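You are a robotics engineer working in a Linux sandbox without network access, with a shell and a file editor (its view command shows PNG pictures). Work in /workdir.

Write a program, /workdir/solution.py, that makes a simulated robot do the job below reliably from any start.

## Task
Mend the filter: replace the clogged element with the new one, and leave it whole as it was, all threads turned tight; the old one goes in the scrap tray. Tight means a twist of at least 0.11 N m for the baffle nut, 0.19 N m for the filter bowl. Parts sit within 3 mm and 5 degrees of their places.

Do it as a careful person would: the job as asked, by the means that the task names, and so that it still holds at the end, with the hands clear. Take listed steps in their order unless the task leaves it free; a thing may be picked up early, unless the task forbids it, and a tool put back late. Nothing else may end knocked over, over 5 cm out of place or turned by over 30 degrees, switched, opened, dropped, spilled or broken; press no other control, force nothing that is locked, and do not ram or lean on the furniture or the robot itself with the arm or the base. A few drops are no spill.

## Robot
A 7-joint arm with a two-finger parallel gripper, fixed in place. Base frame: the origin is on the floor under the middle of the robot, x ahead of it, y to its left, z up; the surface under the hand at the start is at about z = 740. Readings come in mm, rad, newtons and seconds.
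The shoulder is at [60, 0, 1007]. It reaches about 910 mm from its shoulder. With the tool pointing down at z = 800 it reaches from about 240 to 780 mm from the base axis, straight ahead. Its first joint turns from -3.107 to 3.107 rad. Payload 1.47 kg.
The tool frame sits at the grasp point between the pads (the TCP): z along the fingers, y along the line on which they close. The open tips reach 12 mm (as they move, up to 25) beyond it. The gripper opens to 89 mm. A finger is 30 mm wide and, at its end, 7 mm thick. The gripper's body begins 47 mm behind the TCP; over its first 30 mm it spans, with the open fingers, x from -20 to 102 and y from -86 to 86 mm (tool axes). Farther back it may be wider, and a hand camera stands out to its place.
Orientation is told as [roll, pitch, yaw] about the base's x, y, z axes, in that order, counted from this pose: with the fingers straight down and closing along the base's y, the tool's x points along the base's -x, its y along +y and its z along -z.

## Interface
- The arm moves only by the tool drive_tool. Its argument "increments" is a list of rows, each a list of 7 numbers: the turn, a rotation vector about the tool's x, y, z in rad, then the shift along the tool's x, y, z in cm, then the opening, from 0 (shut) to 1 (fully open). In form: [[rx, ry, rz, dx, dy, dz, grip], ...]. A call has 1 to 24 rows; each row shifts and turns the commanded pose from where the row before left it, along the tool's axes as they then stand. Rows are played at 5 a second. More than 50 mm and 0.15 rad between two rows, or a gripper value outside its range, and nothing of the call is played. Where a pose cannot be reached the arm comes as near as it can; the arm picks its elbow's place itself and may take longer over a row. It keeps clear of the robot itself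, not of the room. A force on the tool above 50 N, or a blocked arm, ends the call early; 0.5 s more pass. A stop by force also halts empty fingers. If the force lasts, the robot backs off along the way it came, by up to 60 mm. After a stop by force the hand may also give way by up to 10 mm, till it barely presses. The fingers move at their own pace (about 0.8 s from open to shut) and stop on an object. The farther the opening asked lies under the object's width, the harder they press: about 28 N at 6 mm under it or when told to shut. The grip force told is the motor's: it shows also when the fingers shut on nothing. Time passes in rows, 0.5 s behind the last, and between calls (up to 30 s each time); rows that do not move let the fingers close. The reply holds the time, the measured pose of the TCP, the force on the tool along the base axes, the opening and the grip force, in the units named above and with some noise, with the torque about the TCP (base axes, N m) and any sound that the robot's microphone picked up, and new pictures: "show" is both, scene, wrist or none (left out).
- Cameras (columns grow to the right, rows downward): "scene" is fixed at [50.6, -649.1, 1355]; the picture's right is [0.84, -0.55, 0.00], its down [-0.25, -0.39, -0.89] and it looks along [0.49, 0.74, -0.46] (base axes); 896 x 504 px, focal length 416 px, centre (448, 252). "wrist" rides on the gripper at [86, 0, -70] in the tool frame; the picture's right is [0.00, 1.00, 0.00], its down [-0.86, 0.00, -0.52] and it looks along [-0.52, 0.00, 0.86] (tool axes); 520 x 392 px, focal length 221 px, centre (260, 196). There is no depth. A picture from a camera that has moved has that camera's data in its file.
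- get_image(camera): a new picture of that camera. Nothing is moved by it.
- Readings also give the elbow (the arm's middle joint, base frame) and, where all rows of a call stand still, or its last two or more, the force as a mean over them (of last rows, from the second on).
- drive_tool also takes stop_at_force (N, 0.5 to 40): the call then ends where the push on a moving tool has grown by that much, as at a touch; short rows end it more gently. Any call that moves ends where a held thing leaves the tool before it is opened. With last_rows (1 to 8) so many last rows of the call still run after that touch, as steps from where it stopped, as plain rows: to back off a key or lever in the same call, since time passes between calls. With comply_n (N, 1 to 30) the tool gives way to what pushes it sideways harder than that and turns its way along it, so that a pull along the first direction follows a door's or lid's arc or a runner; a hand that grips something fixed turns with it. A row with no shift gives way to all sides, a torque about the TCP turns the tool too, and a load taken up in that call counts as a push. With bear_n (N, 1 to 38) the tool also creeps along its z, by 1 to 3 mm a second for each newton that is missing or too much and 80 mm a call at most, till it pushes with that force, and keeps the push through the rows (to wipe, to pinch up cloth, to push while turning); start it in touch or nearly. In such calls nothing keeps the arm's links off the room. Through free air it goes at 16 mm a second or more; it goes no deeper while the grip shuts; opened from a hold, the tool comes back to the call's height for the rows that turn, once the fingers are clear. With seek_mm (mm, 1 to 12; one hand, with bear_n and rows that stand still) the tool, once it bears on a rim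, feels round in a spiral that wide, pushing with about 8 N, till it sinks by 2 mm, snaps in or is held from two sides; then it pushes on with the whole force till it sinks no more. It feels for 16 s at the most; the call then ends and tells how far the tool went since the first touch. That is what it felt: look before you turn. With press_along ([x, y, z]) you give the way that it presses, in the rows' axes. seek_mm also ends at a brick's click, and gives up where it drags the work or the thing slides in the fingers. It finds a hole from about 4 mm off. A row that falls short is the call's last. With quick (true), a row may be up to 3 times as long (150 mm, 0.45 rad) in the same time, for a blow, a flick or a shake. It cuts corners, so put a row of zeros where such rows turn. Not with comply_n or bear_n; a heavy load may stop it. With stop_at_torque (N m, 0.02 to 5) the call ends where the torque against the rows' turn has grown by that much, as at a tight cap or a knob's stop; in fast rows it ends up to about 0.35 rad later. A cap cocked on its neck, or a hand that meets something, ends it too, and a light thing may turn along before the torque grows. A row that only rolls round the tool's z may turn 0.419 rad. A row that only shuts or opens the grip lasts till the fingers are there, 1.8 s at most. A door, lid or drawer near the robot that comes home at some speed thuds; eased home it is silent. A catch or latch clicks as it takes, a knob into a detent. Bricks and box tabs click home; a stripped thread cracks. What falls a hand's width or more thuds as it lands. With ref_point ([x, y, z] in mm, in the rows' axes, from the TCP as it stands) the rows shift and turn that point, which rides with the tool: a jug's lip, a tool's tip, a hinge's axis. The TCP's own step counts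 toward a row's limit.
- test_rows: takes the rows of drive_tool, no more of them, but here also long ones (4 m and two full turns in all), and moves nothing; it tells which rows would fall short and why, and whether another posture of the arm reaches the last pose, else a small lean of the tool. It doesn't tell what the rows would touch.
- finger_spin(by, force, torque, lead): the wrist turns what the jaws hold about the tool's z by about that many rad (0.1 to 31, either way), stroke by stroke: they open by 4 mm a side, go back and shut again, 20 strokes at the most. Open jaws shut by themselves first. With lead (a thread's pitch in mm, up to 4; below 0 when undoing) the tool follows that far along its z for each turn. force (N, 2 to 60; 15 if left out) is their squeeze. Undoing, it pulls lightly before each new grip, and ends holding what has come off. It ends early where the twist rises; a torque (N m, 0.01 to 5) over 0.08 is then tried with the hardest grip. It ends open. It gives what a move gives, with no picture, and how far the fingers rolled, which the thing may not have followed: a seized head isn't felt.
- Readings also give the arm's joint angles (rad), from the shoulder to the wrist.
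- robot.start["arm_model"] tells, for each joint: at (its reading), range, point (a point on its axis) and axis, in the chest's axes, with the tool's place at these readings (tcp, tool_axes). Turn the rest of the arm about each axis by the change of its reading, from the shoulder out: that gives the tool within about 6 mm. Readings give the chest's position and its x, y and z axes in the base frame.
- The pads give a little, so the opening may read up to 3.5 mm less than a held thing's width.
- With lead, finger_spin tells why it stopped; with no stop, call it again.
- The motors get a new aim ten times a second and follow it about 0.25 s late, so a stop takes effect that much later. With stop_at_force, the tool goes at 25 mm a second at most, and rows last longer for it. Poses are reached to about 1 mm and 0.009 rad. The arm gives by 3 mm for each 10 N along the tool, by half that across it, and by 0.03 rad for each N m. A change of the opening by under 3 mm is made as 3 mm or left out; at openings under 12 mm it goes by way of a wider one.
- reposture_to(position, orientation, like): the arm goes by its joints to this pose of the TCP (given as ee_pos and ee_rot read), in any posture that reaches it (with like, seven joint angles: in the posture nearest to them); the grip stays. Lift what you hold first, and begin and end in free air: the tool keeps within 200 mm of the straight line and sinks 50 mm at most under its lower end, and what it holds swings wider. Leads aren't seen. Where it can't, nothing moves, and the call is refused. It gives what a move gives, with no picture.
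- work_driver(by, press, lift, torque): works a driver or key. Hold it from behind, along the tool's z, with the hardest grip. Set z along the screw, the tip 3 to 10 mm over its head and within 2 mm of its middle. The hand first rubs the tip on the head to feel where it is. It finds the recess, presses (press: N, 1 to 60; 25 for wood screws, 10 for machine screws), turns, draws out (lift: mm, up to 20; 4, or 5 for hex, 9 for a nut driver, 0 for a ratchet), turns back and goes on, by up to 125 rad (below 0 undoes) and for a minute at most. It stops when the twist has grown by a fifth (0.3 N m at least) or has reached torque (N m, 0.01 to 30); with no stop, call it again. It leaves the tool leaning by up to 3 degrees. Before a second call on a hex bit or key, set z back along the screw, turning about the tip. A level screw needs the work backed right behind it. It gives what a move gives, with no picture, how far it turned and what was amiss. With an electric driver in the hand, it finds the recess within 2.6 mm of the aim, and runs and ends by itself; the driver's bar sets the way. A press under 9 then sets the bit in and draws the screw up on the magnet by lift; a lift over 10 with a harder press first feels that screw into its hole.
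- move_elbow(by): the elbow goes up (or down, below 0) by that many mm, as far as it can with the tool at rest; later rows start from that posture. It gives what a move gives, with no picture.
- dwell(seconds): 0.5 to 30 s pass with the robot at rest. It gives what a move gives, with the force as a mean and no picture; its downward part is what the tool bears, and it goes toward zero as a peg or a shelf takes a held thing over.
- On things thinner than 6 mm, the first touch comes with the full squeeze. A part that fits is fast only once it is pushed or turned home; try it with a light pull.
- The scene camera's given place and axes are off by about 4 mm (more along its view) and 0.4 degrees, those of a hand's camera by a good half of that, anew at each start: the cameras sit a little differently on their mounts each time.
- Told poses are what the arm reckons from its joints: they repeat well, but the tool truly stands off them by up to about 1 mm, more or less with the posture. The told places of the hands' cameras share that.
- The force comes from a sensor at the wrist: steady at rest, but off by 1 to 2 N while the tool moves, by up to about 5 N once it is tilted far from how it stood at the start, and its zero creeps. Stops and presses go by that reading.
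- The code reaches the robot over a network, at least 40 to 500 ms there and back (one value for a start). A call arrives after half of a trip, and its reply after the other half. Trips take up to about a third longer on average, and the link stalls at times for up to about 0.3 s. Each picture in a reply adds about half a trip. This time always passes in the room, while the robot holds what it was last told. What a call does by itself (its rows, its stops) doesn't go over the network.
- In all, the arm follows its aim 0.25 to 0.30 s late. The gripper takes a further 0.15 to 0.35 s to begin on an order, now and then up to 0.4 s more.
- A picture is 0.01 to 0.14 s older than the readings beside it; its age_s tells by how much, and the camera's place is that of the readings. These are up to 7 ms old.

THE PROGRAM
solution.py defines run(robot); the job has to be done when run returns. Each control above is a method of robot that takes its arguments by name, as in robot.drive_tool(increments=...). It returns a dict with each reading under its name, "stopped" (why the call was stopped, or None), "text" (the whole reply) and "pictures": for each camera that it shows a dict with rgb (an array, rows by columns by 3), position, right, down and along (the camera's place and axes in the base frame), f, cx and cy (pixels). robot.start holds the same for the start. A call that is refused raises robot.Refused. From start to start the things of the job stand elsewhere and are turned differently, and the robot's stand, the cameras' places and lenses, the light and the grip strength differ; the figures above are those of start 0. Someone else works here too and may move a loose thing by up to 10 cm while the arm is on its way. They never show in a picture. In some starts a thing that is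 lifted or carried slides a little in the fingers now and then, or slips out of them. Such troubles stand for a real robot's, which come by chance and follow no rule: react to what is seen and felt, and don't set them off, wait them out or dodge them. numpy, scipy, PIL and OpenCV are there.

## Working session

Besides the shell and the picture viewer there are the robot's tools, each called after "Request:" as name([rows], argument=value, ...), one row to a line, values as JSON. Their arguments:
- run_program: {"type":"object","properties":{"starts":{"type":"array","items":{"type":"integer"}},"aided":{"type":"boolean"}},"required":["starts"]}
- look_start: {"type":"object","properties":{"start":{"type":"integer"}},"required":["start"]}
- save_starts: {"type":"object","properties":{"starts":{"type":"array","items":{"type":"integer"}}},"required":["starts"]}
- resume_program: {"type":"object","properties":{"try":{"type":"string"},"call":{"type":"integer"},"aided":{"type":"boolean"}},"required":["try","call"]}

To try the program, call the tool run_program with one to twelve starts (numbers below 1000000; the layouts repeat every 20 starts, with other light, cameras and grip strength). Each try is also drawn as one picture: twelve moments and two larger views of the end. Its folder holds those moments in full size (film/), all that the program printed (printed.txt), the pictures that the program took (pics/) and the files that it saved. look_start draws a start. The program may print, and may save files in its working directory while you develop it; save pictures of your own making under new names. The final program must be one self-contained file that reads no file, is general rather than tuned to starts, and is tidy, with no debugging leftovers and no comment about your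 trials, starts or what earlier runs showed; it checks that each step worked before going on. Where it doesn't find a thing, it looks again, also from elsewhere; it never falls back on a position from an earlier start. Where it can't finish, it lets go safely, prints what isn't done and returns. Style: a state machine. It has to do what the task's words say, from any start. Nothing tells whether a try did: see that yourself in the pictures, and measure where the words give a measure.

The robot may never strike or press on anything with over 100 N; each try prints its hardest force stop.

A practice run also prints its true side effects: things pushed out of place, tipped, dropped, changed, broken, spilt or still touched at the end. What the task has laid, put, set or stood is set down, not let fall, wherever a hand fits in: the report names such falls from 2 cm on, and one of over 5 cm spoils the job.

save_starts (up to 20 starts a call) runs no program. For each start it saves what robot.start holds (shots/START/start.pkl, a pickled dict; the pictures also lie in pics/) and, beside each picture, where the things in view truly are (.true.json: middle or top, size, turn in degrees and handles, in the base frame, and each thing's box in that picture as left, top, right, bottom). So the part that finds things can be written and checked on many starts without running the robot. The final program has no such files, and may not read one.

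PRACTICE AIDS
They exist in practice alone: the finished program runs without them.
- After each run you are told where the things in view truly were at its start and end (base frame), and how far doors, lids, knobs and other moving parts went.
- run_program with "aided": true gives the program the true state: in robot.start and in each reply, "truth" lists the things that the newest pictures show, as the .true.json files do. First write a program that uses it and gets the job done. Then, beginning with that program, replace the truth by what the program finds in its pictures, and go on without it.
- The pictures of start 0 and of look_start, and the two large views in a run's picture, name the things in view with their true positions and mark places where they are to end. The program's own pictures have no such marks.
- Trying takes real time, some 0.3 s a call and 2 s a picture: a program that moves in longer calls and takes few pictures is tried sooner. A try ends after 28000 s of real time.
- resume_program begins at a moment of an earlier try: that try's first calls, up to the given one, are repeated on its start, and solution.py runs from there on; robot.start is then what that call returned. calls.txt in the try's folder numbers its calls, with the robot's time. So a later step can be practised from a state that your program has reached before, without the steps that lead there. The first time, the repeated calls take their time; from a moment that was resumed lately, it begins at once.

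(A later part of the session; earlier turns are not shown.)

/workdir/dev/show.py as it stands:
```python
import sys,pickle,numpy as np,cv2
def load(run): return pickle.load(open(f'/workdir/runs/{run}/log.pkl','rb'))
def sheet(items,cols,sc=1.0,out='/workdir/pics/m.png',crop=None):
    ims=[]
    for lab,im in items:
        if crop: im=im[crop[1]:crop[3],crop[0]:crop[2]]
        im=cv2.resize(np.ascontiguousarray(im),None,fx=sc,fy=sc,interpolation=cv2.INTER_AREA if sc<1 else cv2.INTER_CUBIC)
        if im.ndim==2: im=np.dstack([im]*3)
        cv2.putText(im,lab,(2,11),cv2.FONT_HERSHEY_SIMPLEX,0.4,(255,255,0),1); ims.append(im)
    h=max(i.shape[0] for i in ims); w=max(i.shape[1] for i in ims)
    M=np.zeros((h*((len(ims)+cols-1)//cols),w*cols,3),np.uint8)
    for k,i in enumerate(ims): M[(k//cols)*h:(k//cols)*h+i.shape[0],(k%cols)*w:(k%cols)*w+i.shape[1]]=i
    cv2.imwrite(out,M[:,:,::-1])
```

```bash
cd /workdir; for d in $(ls -d runs/011*); do echo == $d; grep -E "IN HAND|left the tool|out of reach" $d/trace.txt | cut -c1-160 | sed 's/.*left the tool.*/LEFT/; s/IN HAND//g; s/array//g; s/filter //; s/baffle //; s/ element//; s/[][(),]//g; s/ [0-9.]*$/;/' | tr '\n' ' ' | sed 's/  */ /g'; echo; done
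```

```text
== runs/011_start10
 bowl 0.3 0.3 37.2 0; bowl 0.8 0.8 37.8 0; bowl 0.6 -0.9 37.1 0; bowl 0.7 -0.1 37.4 0; nut 0.1 0.3 21.1 0; nut 0.6 0.6 21.7 0; nut 0.5 -0.5 22. 0; clogged -0.1 -0.1 22.8 0; clogged -0.1 -0.6 22.4 1; new 0.9 -0.6 23.3 0; new 0.7 -0.1 23.4 0; new 0.5 -0.3 23.8 1; new 0.9 -0.6 24.1 0; held_bowl t=455.5 p 539.2 41.5 950.0 r -0.002 0.007 -3.058 F 0.5 -0.4 0.2 T 0.06 0.08 0.0 w 1.2 g 2.2 j37 0.169 0.009 STOP stopped in row 5: th bowl -14.9 -31.4 184. 91; 
== runs/011_start11
 bowl -0.9 1.8 33.7 1; bowl -0. 1.9 33.7 1; bowl -0.8 -0.4 34.2 1; bowl -0.9 0.1 34.4 1; nut 0.3 1.3 20.2 1; nut -0.3 1.3 20.4 1; nut -0.7 -0.5 20.6 1; clogged 0.3 -1.2 22.7 0; clogged 0.1 -0.4 22.6 0; new 2.1 -0.9 22.7 0; new 2.1 -0.9 22.2 0; new -0.2 -1. 21.6 0; new 0.3 -0.6 21.7 0; bowl -0. -0.7 33.3 0; bowl -0.6 -1.4 36. 0; bowl -0.4 -1.6 36.1 0; bowl -0.3 -1.1 36.1 0; bowl -0.7 -0.5 36.2 0; 
== runs/011_start12
 > out of reach approached as far as the arm can: row 7 row 7: joint 1 at its end 1 is at the shoulder; short by 7.0 mm and 0.017 rad bowl 8. -44.1 41.9 0; bowl 8.4 -43.8 122.3 0; bowl 151.6 54.1 122.8 0; bowl 151.8 53.4 3.2 0; move t=74.6 p 550.6 149.9 901.0 r -0.004 0.005 -2.845 F 0.0 0.0 0.4 T 0.01 0.0 0.0 w 44.4 g 0.1 j37 -1.635 0.613 STOP stopped in row 1: the hel nut 0.1 0. 58.9 0; nut -0.2 -0.2 58.5 0; held_nut t=110.0 p 511.2 82.7 889.7 r 0.002 0.0 -2.569 F 0.2 0.1 -0.2 T -0.01 0.04 0.01 w 0.0 g 22.0 j37 -1.587 0.162 STOP stopped in row 4: th nut 69.1 -35.6 43.6 0; clogged -5.7 0.2 85.5 0; clogged 5.9 1.2 86.7 0; new -1.2 0.3 23. 0; new 4.4 0.5 21.2 48; move t=183.4 p 549.0 151.5 912.7 r 0.0 0.003 -2.883 F -0.1 -0.2 0.6 T 0.02 -0.01 0.0 w 44.4 g 0.2 j37 -1.794 0.496 STOP stopped in row 3: the h new 200.4 606.1 158. 90; new 398.4 383.8 145.2 90; bowl 0.9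 -0.1 5.6 0; 
== runs/011_start13
 bowl 0.6 -0. 40.1 0; bowl 3.9 0.6 44.7 0; move t=169.0 p 601.6 250.7 904.0 r 0.0 0.008 -2.709 F -0.3 0.1 -0.4 T -0.05 -0.04 0.0 w 43.9 g 0.1 j37 0.12 0.042 STOP stopped in row 1: the he nut -0.2 0.5 69.6 0; nut 1.5 -0. 62.1 0; nut 2.9 0.2 62.7 0; clogged -0.1 0.2 36.1 0; new 0.6 -0.3 23.3 0; new 0.9 0. 24. 3; bowl 4. -0.1 10.6 0; 
== runs/011_start14
 bowl -0.5 -0.1 34.3 0; bowl -0.9 -0.3 33.9 0; bowl -0.7 0.5 34.4 0; bowl -0.2 0.3 33.8 0; nut -0.6 -0.4 19.5 1; nut -0.8 -0.4 19.7 1; nut -0.1 -0. 20. 0; clogged 0.1 0.7 22.9 0; clogged 0.5 -0.1 22.5 0; new -0.8 -0.1 23.5 0; new 0.3 0.4 22.7 0; new 0.2 -0.1 22.6 0; new 0.1 0.4 22.8 0; bowl 0.7 0.3 34.2 0; bowl 0.1 -0.1 34.6 0; bowl 0.2 -0.3 35. 0; bowl 0.4 -0.2 34.5 0; bowl 1.1 0.4 33.9 0; 
== runs/011_start15
 bowl -0.6 0.1 35. 0; bowl 0.1 0.2 35.4 0; bowl -0.5 -0.3 35.1 1; bowl -0.2 0.3 35.4 1; nut -0.4 0.1 22.1 0; nut -1. 0.2 21.2 0; nut -0.1 -0.2 21.3 0; clogged -0.8 0.2 22.7 0; clogged -1.1 0.1 22.7 0; new -1.6 0.5 22.7 0; new -1.1 0.3 23.3 0; new 1.1 -0.1 23. 1; new 0.7 -0.4 22.8 1; bowl 1.1 0.2 34.3 0; bowl 0.6 0. 34.3 0; bowl 0.8 -0.2 34.4 0; bowl 1.3 -0.3 33.5 0; bowl 1. 0.6 33.7 0; 
== runs/011_start16
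 bowl -0.7 -0.7 36.9 0; bowl -0.6 -0.8 36.7 0; bowl -0.9 -0. 40.6 0; bowl -0.8 0.4 40.8 0; nut 0.6 -0.3 23.8 0; nut 0.7 -0.1 23.8 0; nut 0.1 0.7 23.7 1; clogged 0.1 -0.3 23.5 0; clogged 0.4 0.2 23.4 0; new 0.4 0. 24.4 0; held_new_over t=420.3 p 569.0 293.9 905.6 r -0.002 0.002 -1.337 F 0.2 0.3 0.0 T -0.02 0.04 0.0 w 0.0 g 21.4 j37 0.513 -1.115 STOP stopped in ro new 10.4 -9.5 146.6 0; bowl 0.1 0.3 34.5 0; bowl 0.5 -0.2 34.2 0; bowl 0.3 0.1 34.3 0; bowl -0.1 0.1 34.4 0; bowl -0.2 -0.2 34.7 0; 
== runs/011_start17
 > out of reach approached as far as the arm can: row 6 row 6: joint 1 at its end 1 is at the shoulder; short by 31.0 mm and 0.052 rad bowl 7.4 -112.9 30.9 0; bowl 7.4 -112.8 123. 0; bowl 39. -155. 123.1 0; bowl 39.5 -154.9 3.3 0; nut -0. 0.1 36.6 0; nut 0.4 0.2 44. 0; nut -5.1 10. 45.8 0; clogged -6.1 4.7 85.4 0; clogged -7.8 2.2 89.1 0; new 2. 0.3 21.6 1; new -1. -0.6 19.7 1; bowl 3.1 -0.3 12.1 0; 
== runs/011_start18
 bowl -0.1 0.3 37.6 0; bowl 0. -0.5 37.2 0; bowl 0.3 -0.4 37.1 1; bowl -0. -0.4 37.3 1; nut 0.3 0.5 22.9 0; nut 0.2 0.4 22.4 0; nut 0.3 -0.6 23. 0; clogged 0.5 0.5 22.9 1; clogged 0.7 -0.5 23.1 1; new 0.2 -0.5 23.1 0; new 0.3 -0.1 23.3 0; new 0.9 -0.2 23. 0; new 0.4 -0. 22.7 0; bowl -0.2 -0.7 34.2 0; bowl 0.6 -0.2 33.9 0; bowl -0.2 -0.3 34. 0; bowl 0.1 -0.6 33.9 0; bowl 0.6 0. 34.5 0; 
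== runs/011_start19
 bowl 0.6 0.4 36.4 0; bowl -0.1 0.5 36.1 0; bowl -0. -0.3 36.1 0; bowl 0. -0.7 42.9 0; nut 0.6 -0.2 21.2 0; nut 0.9 0.4 21.8 1; held_nut t=375.6 p 484.7 415.0 889.7 r 0.002 0.0 -1.805 F 0.1 -0.2 0.5 T 0.02 0.02 0.01 w 0.0 g 22.4 j37 0.368 -0.435 STOP stopped in row 17: t nut -2.1 21.1 141.7 0; clogged 0.1 -0.1 22.8 1; clogged 0.4 -0.1 23.4 1; new 0.3 -0.1 23.7 0; new -0.2 -0.1 23.1 0; new 0.7 0.5 22.2 0; new 1. -0.2 22.7 0; held_bowl t=490.8 p 440.8 290.2 951.2 r -0.003 -0.007 -2.491 F -0.1 -0.6 0.0 T 0.08 0.0 0.01 w 34.7 g 1.7 j37 0.276 0.009 STOP stopped in row; bowl 22.3 4.3 152. 25; 
== runs/011_start23
 bowl -0.6 0.8 35.1 0; bowl -0.2 1. 35.1 0; bowl -0.2 -0.3 34.6 0; bowl -0.8 -0.6 35.6 0; nut 0.3 0.3 22.2 1; nut 0. 0.4 22.5 0; nut 0.6 -1. 21.9 0; clogged 0.5 -1.1 23.8 0; clogged 0.5 -1.1 23.3 0; new 1.1 -0.2 22.2 0; new 0.8 -0.3 22.2 0; new 0. -1.2 28.7 1; new 0.4 -0.3 28.4 1; bowl -0.2 0.2 35.2 0; bowl -0.5 -0.5 34.6 0; bowl -0.2 -1.3 35.4 0; bowl -0.1 -0.2 34.5 0; bowl -0.3 -0.7 35.5 0; 
== runs/011_start28
 bowl 0.1 0.8 37.5 0; bowl 0.4 0.5 37.3 0; bowl 0.6 -0. 37.6 0; bowl 1. -0.4 38. 0; nut -0.3 0.3 21.5 1; nut 0.1 0.9 21.8 1; held_nut t=348.5 p 540.2 -1.3 889.4 r 0.002 0.002 -3.011 F 0.4 -0.6 -0.2 T 0.09 0.05 0.01 w 0.0 g 20.2 j37 1.637 -0.712 STOP stopped in row 19: nut 5. -19.1 141.4 0; clogged 0.5 -0.6 22.6 1; clogged 0.1 -0.1 22.7 1; new -0.2 -0. 23. 0; new 0.9 -0.6 23. 0; new 0.6 -0.8 23.8 0; new 0.6 0.1 23.5 0; bowl 0.2 0. 33.6 0; bowl -0.4 -0.2 33.1 0; bowl -0.1 -0.5 33.1 0; bowl -0.4 -0.3 33.7 0; bowl 0.1 -0.1 33.5 0; 
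```

```bash
cd /workdir; for s in 12 17; do echo == $s; head -14 runs/011_start$s/trace.txt | cut -c1-230 | sed 's/ F \[.*\] w/ w/'; done; echo == 13; sed -n 10,30p runs/011_start13/trace.txt | cut -c1-260; echo; grep -h -A2 "^spin" runs/011_start1[0145689]/trace.txt | grep -E "STOP" | sed 's/.*STOP//' | sort | uniq -c; cd dev; python3 -c "
from show import *
for s in (12,17):
  for l in load(f'011_start{s}')[:9]: print(l['tag'],l['j'])"
```

```text
== 12
survey t=5.7 p [596.0, -135.5, 1118.8] r [-0.002, 0.001, 3.026] w 88.8 g 0.1 j3,7 -2.142 0.093 
survey t=7.3 p [601.8, -139.6, 1120.2] r [-0.002, 0.002, 2.887] w 88.8 g 0.0 j3,7 -2.169 0.227 
survey t=10.6 p [595.9, 164.6, 1120.1] r [0.002, -0.002, -2.845] w 88.8 g 0.1 j3,7 -2.039 0.271 
survey t=13.3 p [454.7, 381.6, 1119.8] r [0.002, 0.0, -2.377] w 88.8 g 0.1 j3,7 -1.593 0.436 
     > out of reach, approached as far as the arm can: row 7 (row 7: joint 1 at its end (1 is at the shoulder); short by 7.0 mm and 0.017 rad)
near t=16.6 p [551.6, 103.0, 999.9] r [-0.002, 0.001, -2.924] w 88.8 g 0.1 j3,7 -1.417 0.588 
ring t=21.6 p [552.5, 103.1, 930.4] r [0.002, 0.002, 1.006] w 88.8 g 0.1 j3,7 -1.822 2.698 
ring t=25.7 p [551.7, 103.4, 929.9] r [-0.005, 0.0, 2.569] w 88.8 g 0.1 j3,7 -1.599 1.34 
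ring t=29.8 p [552.0, 103.8, 929.6] r [0.0, 0.005, -2.142] w 88.8 g 0.1 j3,7 -1.464 -0.11 
ring t=33.8 p [551.9, 103.9, 930.2] r [0.002, -0.005, -0.569] w 88.8 g 0.0 j3,7 -1.358 -1.611 
move t=38.5 p [551.9, 103.2, 930.1] r [0.002, 0.001, -2.927] w 88.8 g 0.1 j3,7 -1.524 0.628 
bowl_around t=40.8 p [551.9, 107.3, 875.2] r [-0.009, 0.003, -2.918] w 74.7 g 3.2 j3,7 -1.627 0.654 
move t=42.2 p [552.2, 105.3, 877.3] r [-0.003, 0.005, -2.923] w 73.6 g 3.0 j3,7 -1.623 0.658 
spin t=46.0 p [551.6, 105.1, 879.8] r [-0.004, 0.005, -2.927] w 0.0 g 21.2 j3,7 -1.618 0.66 STOP the jaws are shut, and hold nothing
== 17
survey t=5.5 p [618.3, -43.6, 1119.5] r [-0.002, -0.004, 3.063] w 88.8 g 0.0 j3,7 -2.007 0.281 
survey t=6.4 p [618.2, -43.5, 1119.7] r [-0.002, -0.004, 3.063] w 88.8 g 0.1 j3,7 -2.005 0.279 
survey t=9.2 p [558.7, 254.5, 1119.5] r [-0.003, -0.005, -2.671] w 88.8 g 0.1 j3,7 -1.923 0.309 
survey t=11.2 p [423.3, 399.5, 1119.5] r [-0.003, 0.005, -2.316] w 88.8 g 0.0 j3,7 -1.674 0.394 
     > out of reach, approached as far as the arm can: row 6 (row 6: joint 1 at its end (1 is at the shoulder); short by 31.0 mm and 0.052 rad)
near t=14.2 p [574.0, 138.4, 998.2] r [-0.009, 0.002, -2.863] w 88.8 g 0.0 j3,7 -1.642 0.45 
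ring t=18.8 p [574.2, 138.4, 928.3] r [0.002, -0.003, 1.061] w 88.8 g 0.0 j3,7 -2.103 2.623 
ring t=22.4 p [574.1, 138.8, 928.7] r [-0.005, -0.005, 2.635] w 88.8 g 0.0 j3,7 -1.834 1.206 
ring t=25.9 p [574.1, 138.6, 928.4] r [-0.005, 0.004, -2.079] w 88.8 g 0.0 j3,7 -1.635 -0.22 
ring t=29.5 p [574.3, 138.7, 928.7] r [0.005, 0.003, -0.506] w 88.8 g 0.0 j3,7 -1.48 -1.695 
move t=33.7 p [574.0, 138.8, 928.7] r [-0.004, 0.003, -2.862] w 88.8 g 0.0 j3,7 -1.719 0.506 
bowl_around t=35.6 p [574.0, 139.3, 870.3] r [-0.004, 0.003, -2.861] w 70.8 g 0.1 j3,7 -1.815 0.548 
move t=36.6 p [574.2, 139.2, 868.6] r [-0.004, 0.003, -2.861] w 70.8 g 0.1 j3,7 -1.819 0.548 
spin t=39.7 p [574.1, 139.3, 868.4] r [-0.004, 0.003, -2.861] w 0.0 g 23.0 j3,7 -1.819 0.548 STOP the jaws are shut, and hold nothing
== 13
move t=33.3 p [600.0, 249.7, 930.8] r [-0.004, 0.0, -2.707] F [-0.1, 0.2, -0.2] T [-0.04, -0.02, 0.0] w 88.8 g 0.1 j3,7 -0.124 -0.04 
bowl_around t=35.1 p [600.0, 249.6, 872.5] r [-0.004, 0.0, -2.707] F [0.1, 0.0, 0.0] T [-0.01, 0.03, 0.0] w 70.9 g 0.1 j3,7 -0.113 -0.045 
move t=36.0 p [600.0, 249.5, 872.7] r [-0.004, 0.0, -2.707] F [0.1, 0.0, -0.1] T [-0.01, 0.02, 0.0] w 70.9 g 0.0 j3,7 -0.113 -0.045 
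spin t=100.5 p [599.8, 250.3, 879.3] r [-0.012, -0.001, 0.44] F [-0.4, 0.0, 0.0] T [-0.01, -0.07, 0.0] w 74.4 g 0.1 j3,7 0.593 -2.916 
     > fingers rolled: -12.584
     > strokes: 6
move t=101.9 p [599.9, 250.2, 879.3] r [0.002, 0.0, 0.44] F [-0.3, 0.1, 0.0] T [-0.03, -0.04, 0.0] w 71.2 g 0.2 j3,7 0.599 -2.927 
spin t=151.0 p [599.6, 249.5, 882.1] r [-0.002, 0.007, -2.117] F [-0.5, -0.3, 0.0] T [0.04, -0.08, 0.01] w 74.0 g 0.0 j3,7 0.197 -0.527 STOP it turns too hard, or the strokes slip, at about 1.06 N m
     > fingers rolled: -3.194
     > strokes: 5
held_bowl_on t=152.8 p [599.7, 249.6, 882.1] r [0.002, -0.002, -2.117] F [-0.4, 0.1, 0.2] T [-0.04, -0.05, 0.0] w 49.7 g 27.0 j3,7 0.194 -0.522 
   IN HAND filter bowl (array([ 0.6, -0. , 40.1]), 0) 49.7
held_bowl_up t=154.3 p [598.5, 247.4, 886.8] r [-0.014, -0.019, -2.119] F [4.3, 2.1, -3.1] T [0.05, -0.01, -0.02] w 49.7 g 26.9 j3,7 0.195 -0.525 STOP stopped in row 5: the force on the tool passed its limit at 50 N (the readings are from af
     > stops so far: 1, the hardest at 50 N
   IN HAND filter bowl (array([ 3.9,  0.6, 44.7]), 0) 49.7
dropped_filter bowl t=159.9 p [596.7, 248.3, 1049.8] r [0.007, 0.002, -2.707] F [-0.5, 0.0, -0.2] T [-0.01, -0.07, 0.01] w 88.4 g 0.1 j3,7 0.12 0.03 
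     > stops so far: 1, the hardest at 50 N
   FELL {'name': 'filter bowl', 'centre': [600.0, 250.0, 842.0], 'size': [53.0, 53.0, 100.0], 'yaw': -96.0, 'tilt': 0, 'foot_top_z': [792.0, 892.0]}
fallen_hi_filter bowl t=161.6 p [598.7, 250.1, 939.9] r [0.007, 0.002, -2.705] F [-0.5, -0.2, -0.1] T [0.02, -0.08, 0.01] w 88.4 g 0.1 j3,7 0.119 0.038 
     > stops so far: 1, the hardest at 50 N
move t=162.7 p [596.8, 250.6, 979.8] r [0.007, 0.002, -2.705] F [0.0, -0.5, -0.2] T [0.04, 0.0, -0.01] w 88.4 g 0.0 j3,7 0.122 0.037 

     14  it has come off its thread and is still held
survey [2.25, -0.48, -2.169, 1.15, -0.394, 1.693, 0.227]
survey [2.754, -0.543, -2.039, 1.127, -0.487, 1.731, 0.271]
survey [3.061, -0.742, -1.593, 1.18, -0.778, 1.841, 0.436]
near [2.121, -0.869, -1.417, 1.778, -0.857, 1.55, 0.588]
ring [2.182, -0.459, -1.822, 1.948, -0.496, 1.124, 2.698]
ring [2.107, -0.771, -1.599, 1.923, -0.806, 1.297, 1.34]
ring [2.129, -1.028, -1.464, 1.895, -1.023, 1.489, -0.11]
ring [2.169, -1.218, -1.358, 1.88, -1.175, 1.653, -1.611]
bowl_around [2.143, -0.958, -1.627, 1.972, -1.007, 1.292, 0.654]
survey [2.361, -0.553, -2.005, 1.131, -0.501, 1.735, 0.279]
survey [2.885, -0.597, -1.923, 1.122, -0.562, 1.759, 0.309]
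survey [3.06, -0.634, -1.674, 1.258, -0.644, 1.756, 0.394]
near [2.292, -0.7, -1.642, 1.674, -0.696, 1.44, 0.45]
ring [2.499, -0.426, -2.103, 1.84, -0.405, 1.11, 2.623]
ring [2.339, -0.634, -1.834, 1.813, -0.646, 1.216, 1.206]
ring [2.288, -0.881, -1.635, 1.787, -0.894, 1.382, -0.22]
ring [2.295, -1.107, -1.48, 1.766, -1.094, 1.559, -1.695]
bowl_around [2.335, -0.819, -1.815, 1.873, -0.867, 1.185, 0.548]
```

```bash
cd /workdir; ls; ls dev runs; cat dev/arm0.py; cat dev/show.py; cat dev/mont.py
```

```text
dev
pics
runs
shots
solution.py
start0
dev:
arm0.py
base.py
mont.py
show.py

runs:
002_start1
003_start0
004_start0
005_start0
006_start0
007_start0
008_start0
009_start0
009_start1
009_start2
009_start3
009_start4
009_start5
009_start6
009_start7
009_start8
009_start9
010_start0
011_start10
011_start11
011_start12
011_start13
011_start14
011_start15
011_start16
011_start17
011_start18
011_start19
011_start23
011_start28
import numpy as np, cv2, pickle, time
from scipy.spatial.transform import Rotation as Rot
R0 = np.diag([-1.0, 1.0, -1.0])
UP=np.array([0,0,1.])
def axes(yaw, lean=(0,0)):
    return Rot.from_rotvec([lean[0],lean[1],0]).as_matrix() @ Rot.from_rotvec([0,0,yaw]).as_matrix() @ R0
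def split(R):
    n=-R[:,2]; ax=np.cross(UP,n); s=np.linalg.norm(ax)
    lean=ax/s*np.arctan2(s,n[2]) if s>1e-9 else np.zeros(3)
    M=Rot.from_rotvec(-lean).as_matrix()@R@R0
    return np.arctan2(M[1,0],M[0,0]), lean[:2]
def wrap(a): return (a+np.pi)%(2*np.pi)-np.pi
def azimuth(p): return np.arctan2(p[1],p[0]-60)
def mid_yaw(p): return azimuth(p)+np.pi
class Arm:
    def __init__(s, robot):
        s.r = robot; s.last = robot.start; s.grip = min(1.0, robot.start['width']/89.0); s.log=[]; s.sync(); s.quiet=False
    @property
    def p(s): return np.array(s.last['ee_pos'], float)
    @property
    def R(s): return Rot.from_euler('xyz', s.last['ee_rot']).as_matrix() @ R0
    def sync(s):
        s.ap=s.p; y,s.lean=split(s.R); g=mid_yaw(s.p)-s.last['joint angles'][-1]; s.yaw=g+wrap(y-g)
    def note(s, tag, o):
        s.last = o
        if not s.quiet or o['stopped']:
            print(tag, 't=%.1f'%o['clock'], 'p', o['ee_pos'], 'r', o['ee_rot'], 'F', o['force'], 'T', o['ft_torque'], 'w', o['width'], 'g', o['grip_force'], 'j3,7', o['joint angles'][2], o['joint angles'][-1], ('STOP '+o['stopped'][:90]) if o['stopped'] else '')
        known=('clock','ee_pos','ee_rot','force','ft_torque','width','grip_force','joint angles','elbow','chest','joints allow','stopped','mean force')
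        for l in o['text'].split('\n'):
            if not l.startswith(known): print('     >', l)
        for c,pic in o.get('pictures',{}).items():
            s.log.append(dict(tag=tag,cam=c,pic=pic,p=s.p,R=s.R,width=o['width'],truth=o.get('truth'),j=o['joint angles']))
        return o
    def move(s, p=None, yaw=None, lean=(0,0), step=40.0, turn=0.14, grip=None, tag='move', hold=0, show=None, **kw):
        p = s.ap if p is None else np.array(p,float); yaw = s.yaw if yaw is None else yaw; lean=np.array(lean,float)
        if grip is not None: s.grip = grip
        n=max(1,int(np.ceil(max(np.linalg.norm(p-s.ap)/step,(abs(yaw-s.yaw)+np.linalg.norm(lean-s.lean))/turn))))
        P=[(s.ap+(p-s.ap)*t, axes(s.yaw+(yaw-s.yaw)*t, s.lean+(lean-s.lean)*t)) for t in np.linspace(0,1,n+1)]
        rows=[[*Rot.from_matrix(A.T@B).as_rotvec(), *(A.T@(b-a)/10), s.grip] for (a,A),(b,B) in zip(P,P[1:])]+[[0,0,0,0,0,0,s.grip]]*hold
        rows=[[float(v) for v in r] for r in rows]
        s.ap,s.yaw,s.lean=p,yaw,lean
        while rows:
            k = dict(kw)
            if len(rows) <= 24 and show: k['show'] = show
            o = s.note(tag, s.r.drive_tool(increments=rows[:24], **k)); rows = rows[24:]
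            if o['stopped']: s.sync(); break
        return o
    def jaws(s, g, n=1, tag='jaws', **kw):
        s.grip = g
        return s.note(tag, s.r.drive_tool(increments=[[0,0,0,0,0,0,g]]*n, **kw))
    def look(s, cam='wrist', tag='look'):
        o = s.r.get_image(camera=cam)
        s.log.append(dict(tag=tag,cam=cam,pic=o['pictures'][cam],p=s.p,R=s.R,width=s.last['width'],truth=o.get('truth'),j=s.last['joint angles']))
        return o
    def spin(s, **kw):
        o=s.note('spin', s.r.finger_spin(**kw)); s.sync(); return o
    def save(s):
        pickle.dump(s.log, open('log.pkl','wb'))
def truth(o, name):
    for x in o.get('truth') or []:
        if x['name']==name: return x
import sys,pickle,numpy as np,cv2
def load(run): return pickle.load(open(f'/workdir/runs/{run}/log.pkl','rb'))
def sheet(items,cols,sc=1.0,out='/workdir/pics/m.png',crop=None):
    ims=[]
    for lab,im in items:
        if crop: im=im[crop[1]:crop[3],crop[0]:crop[2]]
        im=cv2.resize(np.ascontiguousarray(im),None,fx=sc,fy=sc,interpolation=cv2.INTER_AREA if sc<1 else cv2.INTER_CUBIC)
        if im.ndim==2: im=np.dstack([im]*3)
        cv2.putText(im,lab,(2,11),cv2.FONT_HERSHEY_SIMPLEX,0.4,(255,255,0),1); ims.append(im)
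    h=max(i.shape[0] for i in ims); w=max(i.shape[1] for i in ims)
    M=np.zeros((h*((len(ims)+cols-1)//cols),w*cols,3),np.uint8)
    for k,i in enumerate(ims): M[(k//cols)*h:(k//cols)*h+i.shape[0],(k%cols)*w:(k%cols)*w+i.shape[1]]=i
    cv2.imwrite(out,M[:,:,::-1])
import sys
from PIL import Image, ImageDraw
out=sys.argv[1]; cols=int(sys.argv[2]); sc=float(sys.argv[3]); fs=sys.argv[4:]
ims=[Image.open(f).convert('RGB') for f in fs]
ims=[i.resize((int(i.width*sc),int(i.height*sc)),Image.LANCZOS) for i in ims]
w=max(i.width for i in ims); h=max(i.height for i in ims)
M=Image.new('RGB',(w*cols,h*((len(ims)+cols-1)//cols)))
for k,(i,f) in enumerate(zip(ims,fs)):
    ImageDraw.Draw(i).text((3,3),'/'.join(f.split('/')[-3:]),fill=(255,255,0))
    M.paste(i,((k%cols)*w,(k//cols)*h))
M.save(out)
```

```bash
cd /workdir; cat solution.py | sed -n 1,400p | grep -v '^$' | tail -n 220; grep -n "spin" runs/011_start13/trace.txt | head; ls runs/011_start13
```

```text
import numpy as np, cv2, pickle, time
from scipy.spatial.transform import Rotation as Rot
R0 = np.diag([-1.0, 1.0, -1.0])
UP=np.array([0,0,1.])
def axes(yaw, lean=(0,0)):
    return Rot.from_rotvec([lean[0],lean[1],0]).as_matrix() @ Rot.from_rotvec([0,0,yaw]).as_matrix() @ R0
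def split(R):
    n=-R[:,2]; ax=np.cross(UP,n); s=np.linalg.norm(ax)
    lean=ax/s*np.arctan2(s,n[2]) if s>1e-9 else np.zeros(3)
    M=Rot.from_rotvec(-lean).as_matrix()@R@R0
    return np.arctan2(M[1,0],M[0,0]), lean[:2]
def wrap(a): return (a+np.pi)%(2*np.pi)-np.pi
def azimuth(p): return np.arctan2(p[1],p[0]-60)
def mid_yaw(p): return azimuth(p)+np.pi
class Arm:
    def __init__(s, robot):
        s.r = robot; s.last = robot.start; s.grip = min(1.0, robot.start['width']/89.0); s.log=[]; s.sync(); s.quiet=False
    @property
    def p(s): return np.array(s.last['ee_pos'], float)
    @property
    def R(s): return Rot.from_euler('xyz', s.last['ee_rot']).as_matrix() @ R0
    def sync(s):
        s.ap=s.p; y,s.lean=split(s.R); g=mid_yaw(s.p)-s.last['joint angles'][-1]; s.yaw=g+wrap(y-g)
    def note(s, tag, o):
        s.last = o
        if not s.quiet or o['stopped']:
            print(tag, 't=%.1f'%o['clock'], 'p', o['ee_pos'], 'r', o['ee_rot'], 'F', o['force'], 'T', o['ft_torque'], 'w', o['width'], 'g', o['grip_force'], 'j3,7', o['joint angles'][2], o['joint angles'][-1], ('STOP '+o['stopped'][:90]) if o['stopped'] else '')
        known=('clock','ee_pos','ee_rot','force','ft_torque','width','grip_force','joint angles','elbow','chest','joints allow','stopped','mean force')
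        for l in o['text'].split('\n'):
            if not l.startswith(known): print('     >', l)
        for c,pic in o.get('pictures',{}).items():
            s.log.append(dict(tag=tag,cam=c,pic=pic,p=s.p,R=s.R,width=o['width'],truth=o.get('truth'),j=o['joint angles']))
        return o
    def move(s, p=None, yaw=None, lean=(0,0), step=40.0, turn=0.14, grip=None, tag='move', hold=0, show=None, **kw):
        p = s.ap if p is None else np.array(p,float); yaw = s.yaw if yaw is None else yaw; lean=np.array(lean,float)
        if grip is not None: s.grip = grip
        n=max(1,int(np.ceil(max(np.linalg.norm(p-s.ap)/step,(abs(yaw-s.yaw)+np.linalg.norm(lean-s.lean))/turn))))
        P=[(s.ap+(p-s.ap)*t, axes(s.yaw+(yaw-s.yaw)*t, s.lean+(lean-s.lean)*t)) for t in np.linspace(0,1,n+1)]
        rows=[[*Rot.from_matrix(A.T@B).as_rotvec(), *(A.T@(b-a)/10), s.grip] for (a,A),(b,B) in zip(P,P[1:])]+[[0,0,0,0,0,0,s.grip]]*hold
        rows=[[float(v) for v in r] for r in rows]
        s.ap,s.yaw,s.lean=p,yaw,lean
        while rows:
            k = dict(kw)
            if len(rows) <= 24 and show: k['show'] = show
            o = s.note(tag, s.r.drive_tool(increments=rows[:24], **k)); rows = rows[24:]
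            if o['stopped']: s.sync(); break
        return o
    def jaws(s, g, n=1, tag='jaws', **kw):
        s.grip = g
        return s.note(tag, s.r.drive_tool(increments=[[0,0,0,0,0,0,g]]*n, **kw))
    def look(s, cam='wrist', tag='look'):
        o = s.r.get_image(camera=cam)
        s.log.append(dict(tag=tag,cam=cam,pic=o['pictures'][cam],p=s.p,R=s.R,width=s.last['width'],truth=o.get('truth'),j=s.last['joint angles']))
        return o
    def spin(s, **kw):
        o=s.note('spin', s.r.finger_spin(**kw)); s.sync(); return o
    def save(s):
        pickle.dump(s.log, open('log.pkl','wb'))
def truth(o, name):
    for x in o.get('truth') or []:
        if x['name']==name: return x
import builtins
def run(robot):
    f=open('trace.txt','w'); global print
    print=lambda *x: builtins.print(*x,file=f,flush=True)
    a = Arm(robot)
    try: go(a,robot)
    finally: a.save()
def go(a,robot):
    T={t['name']:t for t in robot.start['truth']}
    def upd(o):
        for t in o.get('truth') or []: T[t['name']]=t
        return o
    def pos(n): return np.array(T[n]['centre'])*[1,1,0]
    def shot(p,y,tag,**k): return upd(a.move(p,y,hold=2,show='wrist',tag=tag,**k))
    def rel(n,o):
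        t=truth(o,n); print('   IN HAND',n, t and (np.round(a.R.T@(np.array(t['centre'])-a.p),1), t['tilt']), a.last['width']); return a.last['grip_force']>10 and not o['stopped']
    def after_drop(n):
        robot.dwell(seconds=3)
        p=a.p*[1,1,0]; shot(p+[0,0,1050],mid_yaw(p),'dropped_'+n,grip=1.0); upd(a.look('scene'))
        p=pos(n); print('   FELL',T[n]); builtins.print('fell',n,T[n]['centre'],T[n]['tilt'],'from',np.round(a.p))
        if T[n]['centre'][2]>700 and 330<np.hypot(p[0],p[1])<760:
            shot(p+[0,0,940],mid_yaw(p),'fallen_hi_'+n)
            if np.linalg.norm(p-c)>150: shot(p+[0,0,870 if 'bowl' in n else 830],mid_yaw(p),'fallen_lo_'+n,stop_at_force=10)
        a.move(a.p*[1,1,0]+[0,0,980])
    def undo(p,lead):
        for i in range(8):
            a.move(p*[1,1,0]+[0,0,a.p[2]],None)
            o=a.spin(by=-31,force=30,lead=-lead)
            if o['stopped']: break
    c=pos('filter bowl'); az=azimuth(c); y=mid_yaw(c)
    for z in (az-0.55, az, az+0.55):
        p=np.array([60+560*np.cos(z),560*np.sin(z),1120]); shot(p,mid_yaw(p),'survey')
    shot(c+[0,0,1000],y,'near')
    for k in (-1.5,-0.5,0.5,1.5): shot(c+[0,0,930],y+k*np.pi/2,'ring')
    S=[np.array([x,yy,0.]) for x in range(380,620,20) for yy in range(-100,600,20)]
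    u=np.array([np.cos(np.radians(T['filter bowl']['yaw']+90)),np.sin(np.radians(T['filter bowl']['yaw']+90)),0]); v=np.cross(UP,u)
    tray=np.array(T['scrap']['top'])*[1,1,0]
    S=[c+i*u+j*v for i in range(-220,1,10) for j in range(-220,221,10)]
    S=[s for s in S if np.linalg.norm(s-c)>160 and np.linalg.norm(s-tray)>140 and np.linalg.norm(s-pos('new element'))>140 and np.hypot(*s[:2])>400]
    B=min(S,key=lambda s:np.linalg.norm(s-c)); S=[s for s in S if np.linalg.norm(s-B)>150] or S; D=min(S,key=lambda s:np.linalg.norm(s-c))
    a.move(c+[0,0,930],y); shot(c+[0,0,872],y,'bowl_around',grip=0.8,step=15)
    undo(c,2); y0=a.yaw
    n='filter bowl'
    ok=rel(n,shot(a.p,None,'held_bowl_on',grip=0)) and rel(n,shot(a.p*[1,1,0]+[0,0,960],None,'held_bowl_up',step=15)) and rel(n,shot(B+[0,0,960],mid_yaw(B),'held_bowl')) and rel(n,shot(B+[0,0,840],None,'held_bowl'))
    if ok:
        a.move(B+[0,0,810],step=2,stop_at_force=4); a.jaws(0.85); shot(B+[0,0,885],None,'parked_bowl'); a.move(B+[0,0,960])
    else: after_drop(n)
    shot(c+[0,0,960],y,'nut_on_hi',grip=0.5); shot(c+[0,0,900],y,'nut_on'); shot(c+[0,0,867],y,'nut_around',step=10)
    undo(c,1); n='baffle nut'
    ok=rel(n,shot(a.p,None,'held_nut_on',grip=0)) and rel(n,shot(a.p*[1,1,0]+[0,0,890],None,'held_nut_up',step=15)) and rel(n,shot(D+[0,0,890],mid_yaw(D),'held_nut'))
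    a.jaws(0.6); after_drop(n)
    shot(c+[0,0,980],y,'old_on_hi',grip=0.5); shot(c+[0,0,890],y,'old_on'); shot(c+[0,0,842],y,'old_around',step=10); a.jaws(0); n='clogged element'
    ok=rel(n,shot(c+[0,0,900],None,'held_old_up',step=15)) and rel(n,shot(D+[0,30,900],mid_yaw(D),'held_old'))
    a.jaws(0.6); after_drop(n)
    a.move(c+[0,0,980],y); shot(c+[0,0,890],y,'bare'); shot(c+[0,0,890],y+1.5,'bare'); a.move(c+[0,0,980],y)
    n='new element'
    for i in range(2):
        e=pos(n); d=e-c; away=np.arctan2(d[1],d[0])+np.pi
        ye=mid_yaw(e)+np.clip(wrap(away-mid_yaw(e)),-2.6,2.6) if np.linalg.norm(d)<150 else mid_yaw(e)
        a.move(e+[0,0,980],ye,grip=0.55); shot(e+[0,0,825],ye,'new_lo')
        if np.linalg.norm(pos(n)-e)<3: break
        a.move(e+[0,0,980])
    if T[n]['tilt']<10:
        shot(e+[0,0,782],ye,'new_around',step=8,stop_at_force=8); a.jaws(0)
        ok=rel(n,shot(e+[0,0,905],None,'held_new')) and rel(n,shot(c+[0,0,905],y,'held_new_over'))
        if ok:
            a.move(c+[0,0,835],step=3,stop_at_force=4); a.jaws(0.5); z=a.p[2]; shot(c+[0,0,890],None,'new_on'); a.move(c+[0,0,z],step=10); a.jaws(0)
            ok=rel(n,shot(c+[0,0,900],None,'held_new_over',step=15)) and rel(n,shot(D+[20,-20,900],mid_yaw(D),'held_new'))
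        a.jaws(0.6); after_drop(n)
    n='filter bowl'; a.move(B+[0,0,980],mid_yaw(B),grip=0.85); shot(B+[0,0,885],None,'parked_bowl')
    if T[n]['tilt']<10:
        e=pos(n); shot(e+[0,0,885],None,'parked_bowl'); shot(e+[0,0,824],None,'bowl_around',step=10,stop_at_force=10); a.jaws(0)
        ok=rel(n,shot(e+[0,0,950],None,'held_bowl')) and rel(n,shot(c+[0,0,950],y,'held_bowl_over')) and rel(n,shot(c+[0,0,890],y,'held_bowl_over',step=10,stop_at_force=5)) and rel(n,shot(c+[0,0,950],y,'held_bowl_over',step=10)) and rel(n,shot(B+[0,0,950],mid_yaw(B),'held_bowl'))
        a.jaws(1.0); after_drop(n)
13:spin t=100.5 p [599.8, 250.3, 879.3] r [-0.012, -0.001, 0.44] F [-0.4, 0.0, 0.0] T [-0.01, -0.07, 0.0] w 74.4 g 0.1 j3,7 0.593 -2.916 
17:spin t=151.0 p [599.6, 249.5, 882.1] r [-0.002, 0.007, -2.117] F [-0.5, -0.3, 0.0] T [0.04, -0.08, 0.01] w 74.0 g 0.0 j3,7 0.197 -0.527 STOP it turns too hard, or the strokes slip, at about 1.06 N m
40:spin t=239.8 p [599.7, 250.0, 910.1] r [0.011, 0.008, -1.527] F [-0.2, -0.4, 0.0] T [0.03, -0.03, 0.0] w 16.0 g 0.1 j3,7 0.337 -1.077 
46:spin t=281.4 p [599.9, 249.8, 914.9] r [-0.004, 0.003, 0.395] F [-0.1, 0.3, -0.7] T [-0.07, 0.0, -0.02] w 10.0 g 27.7 j3,7 0.667 -2.878 STOP it has come off its thread and is still held
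calls.txt
film
film.png
log.pkl
pics
printed.txt
solution.py
trace.txt
```

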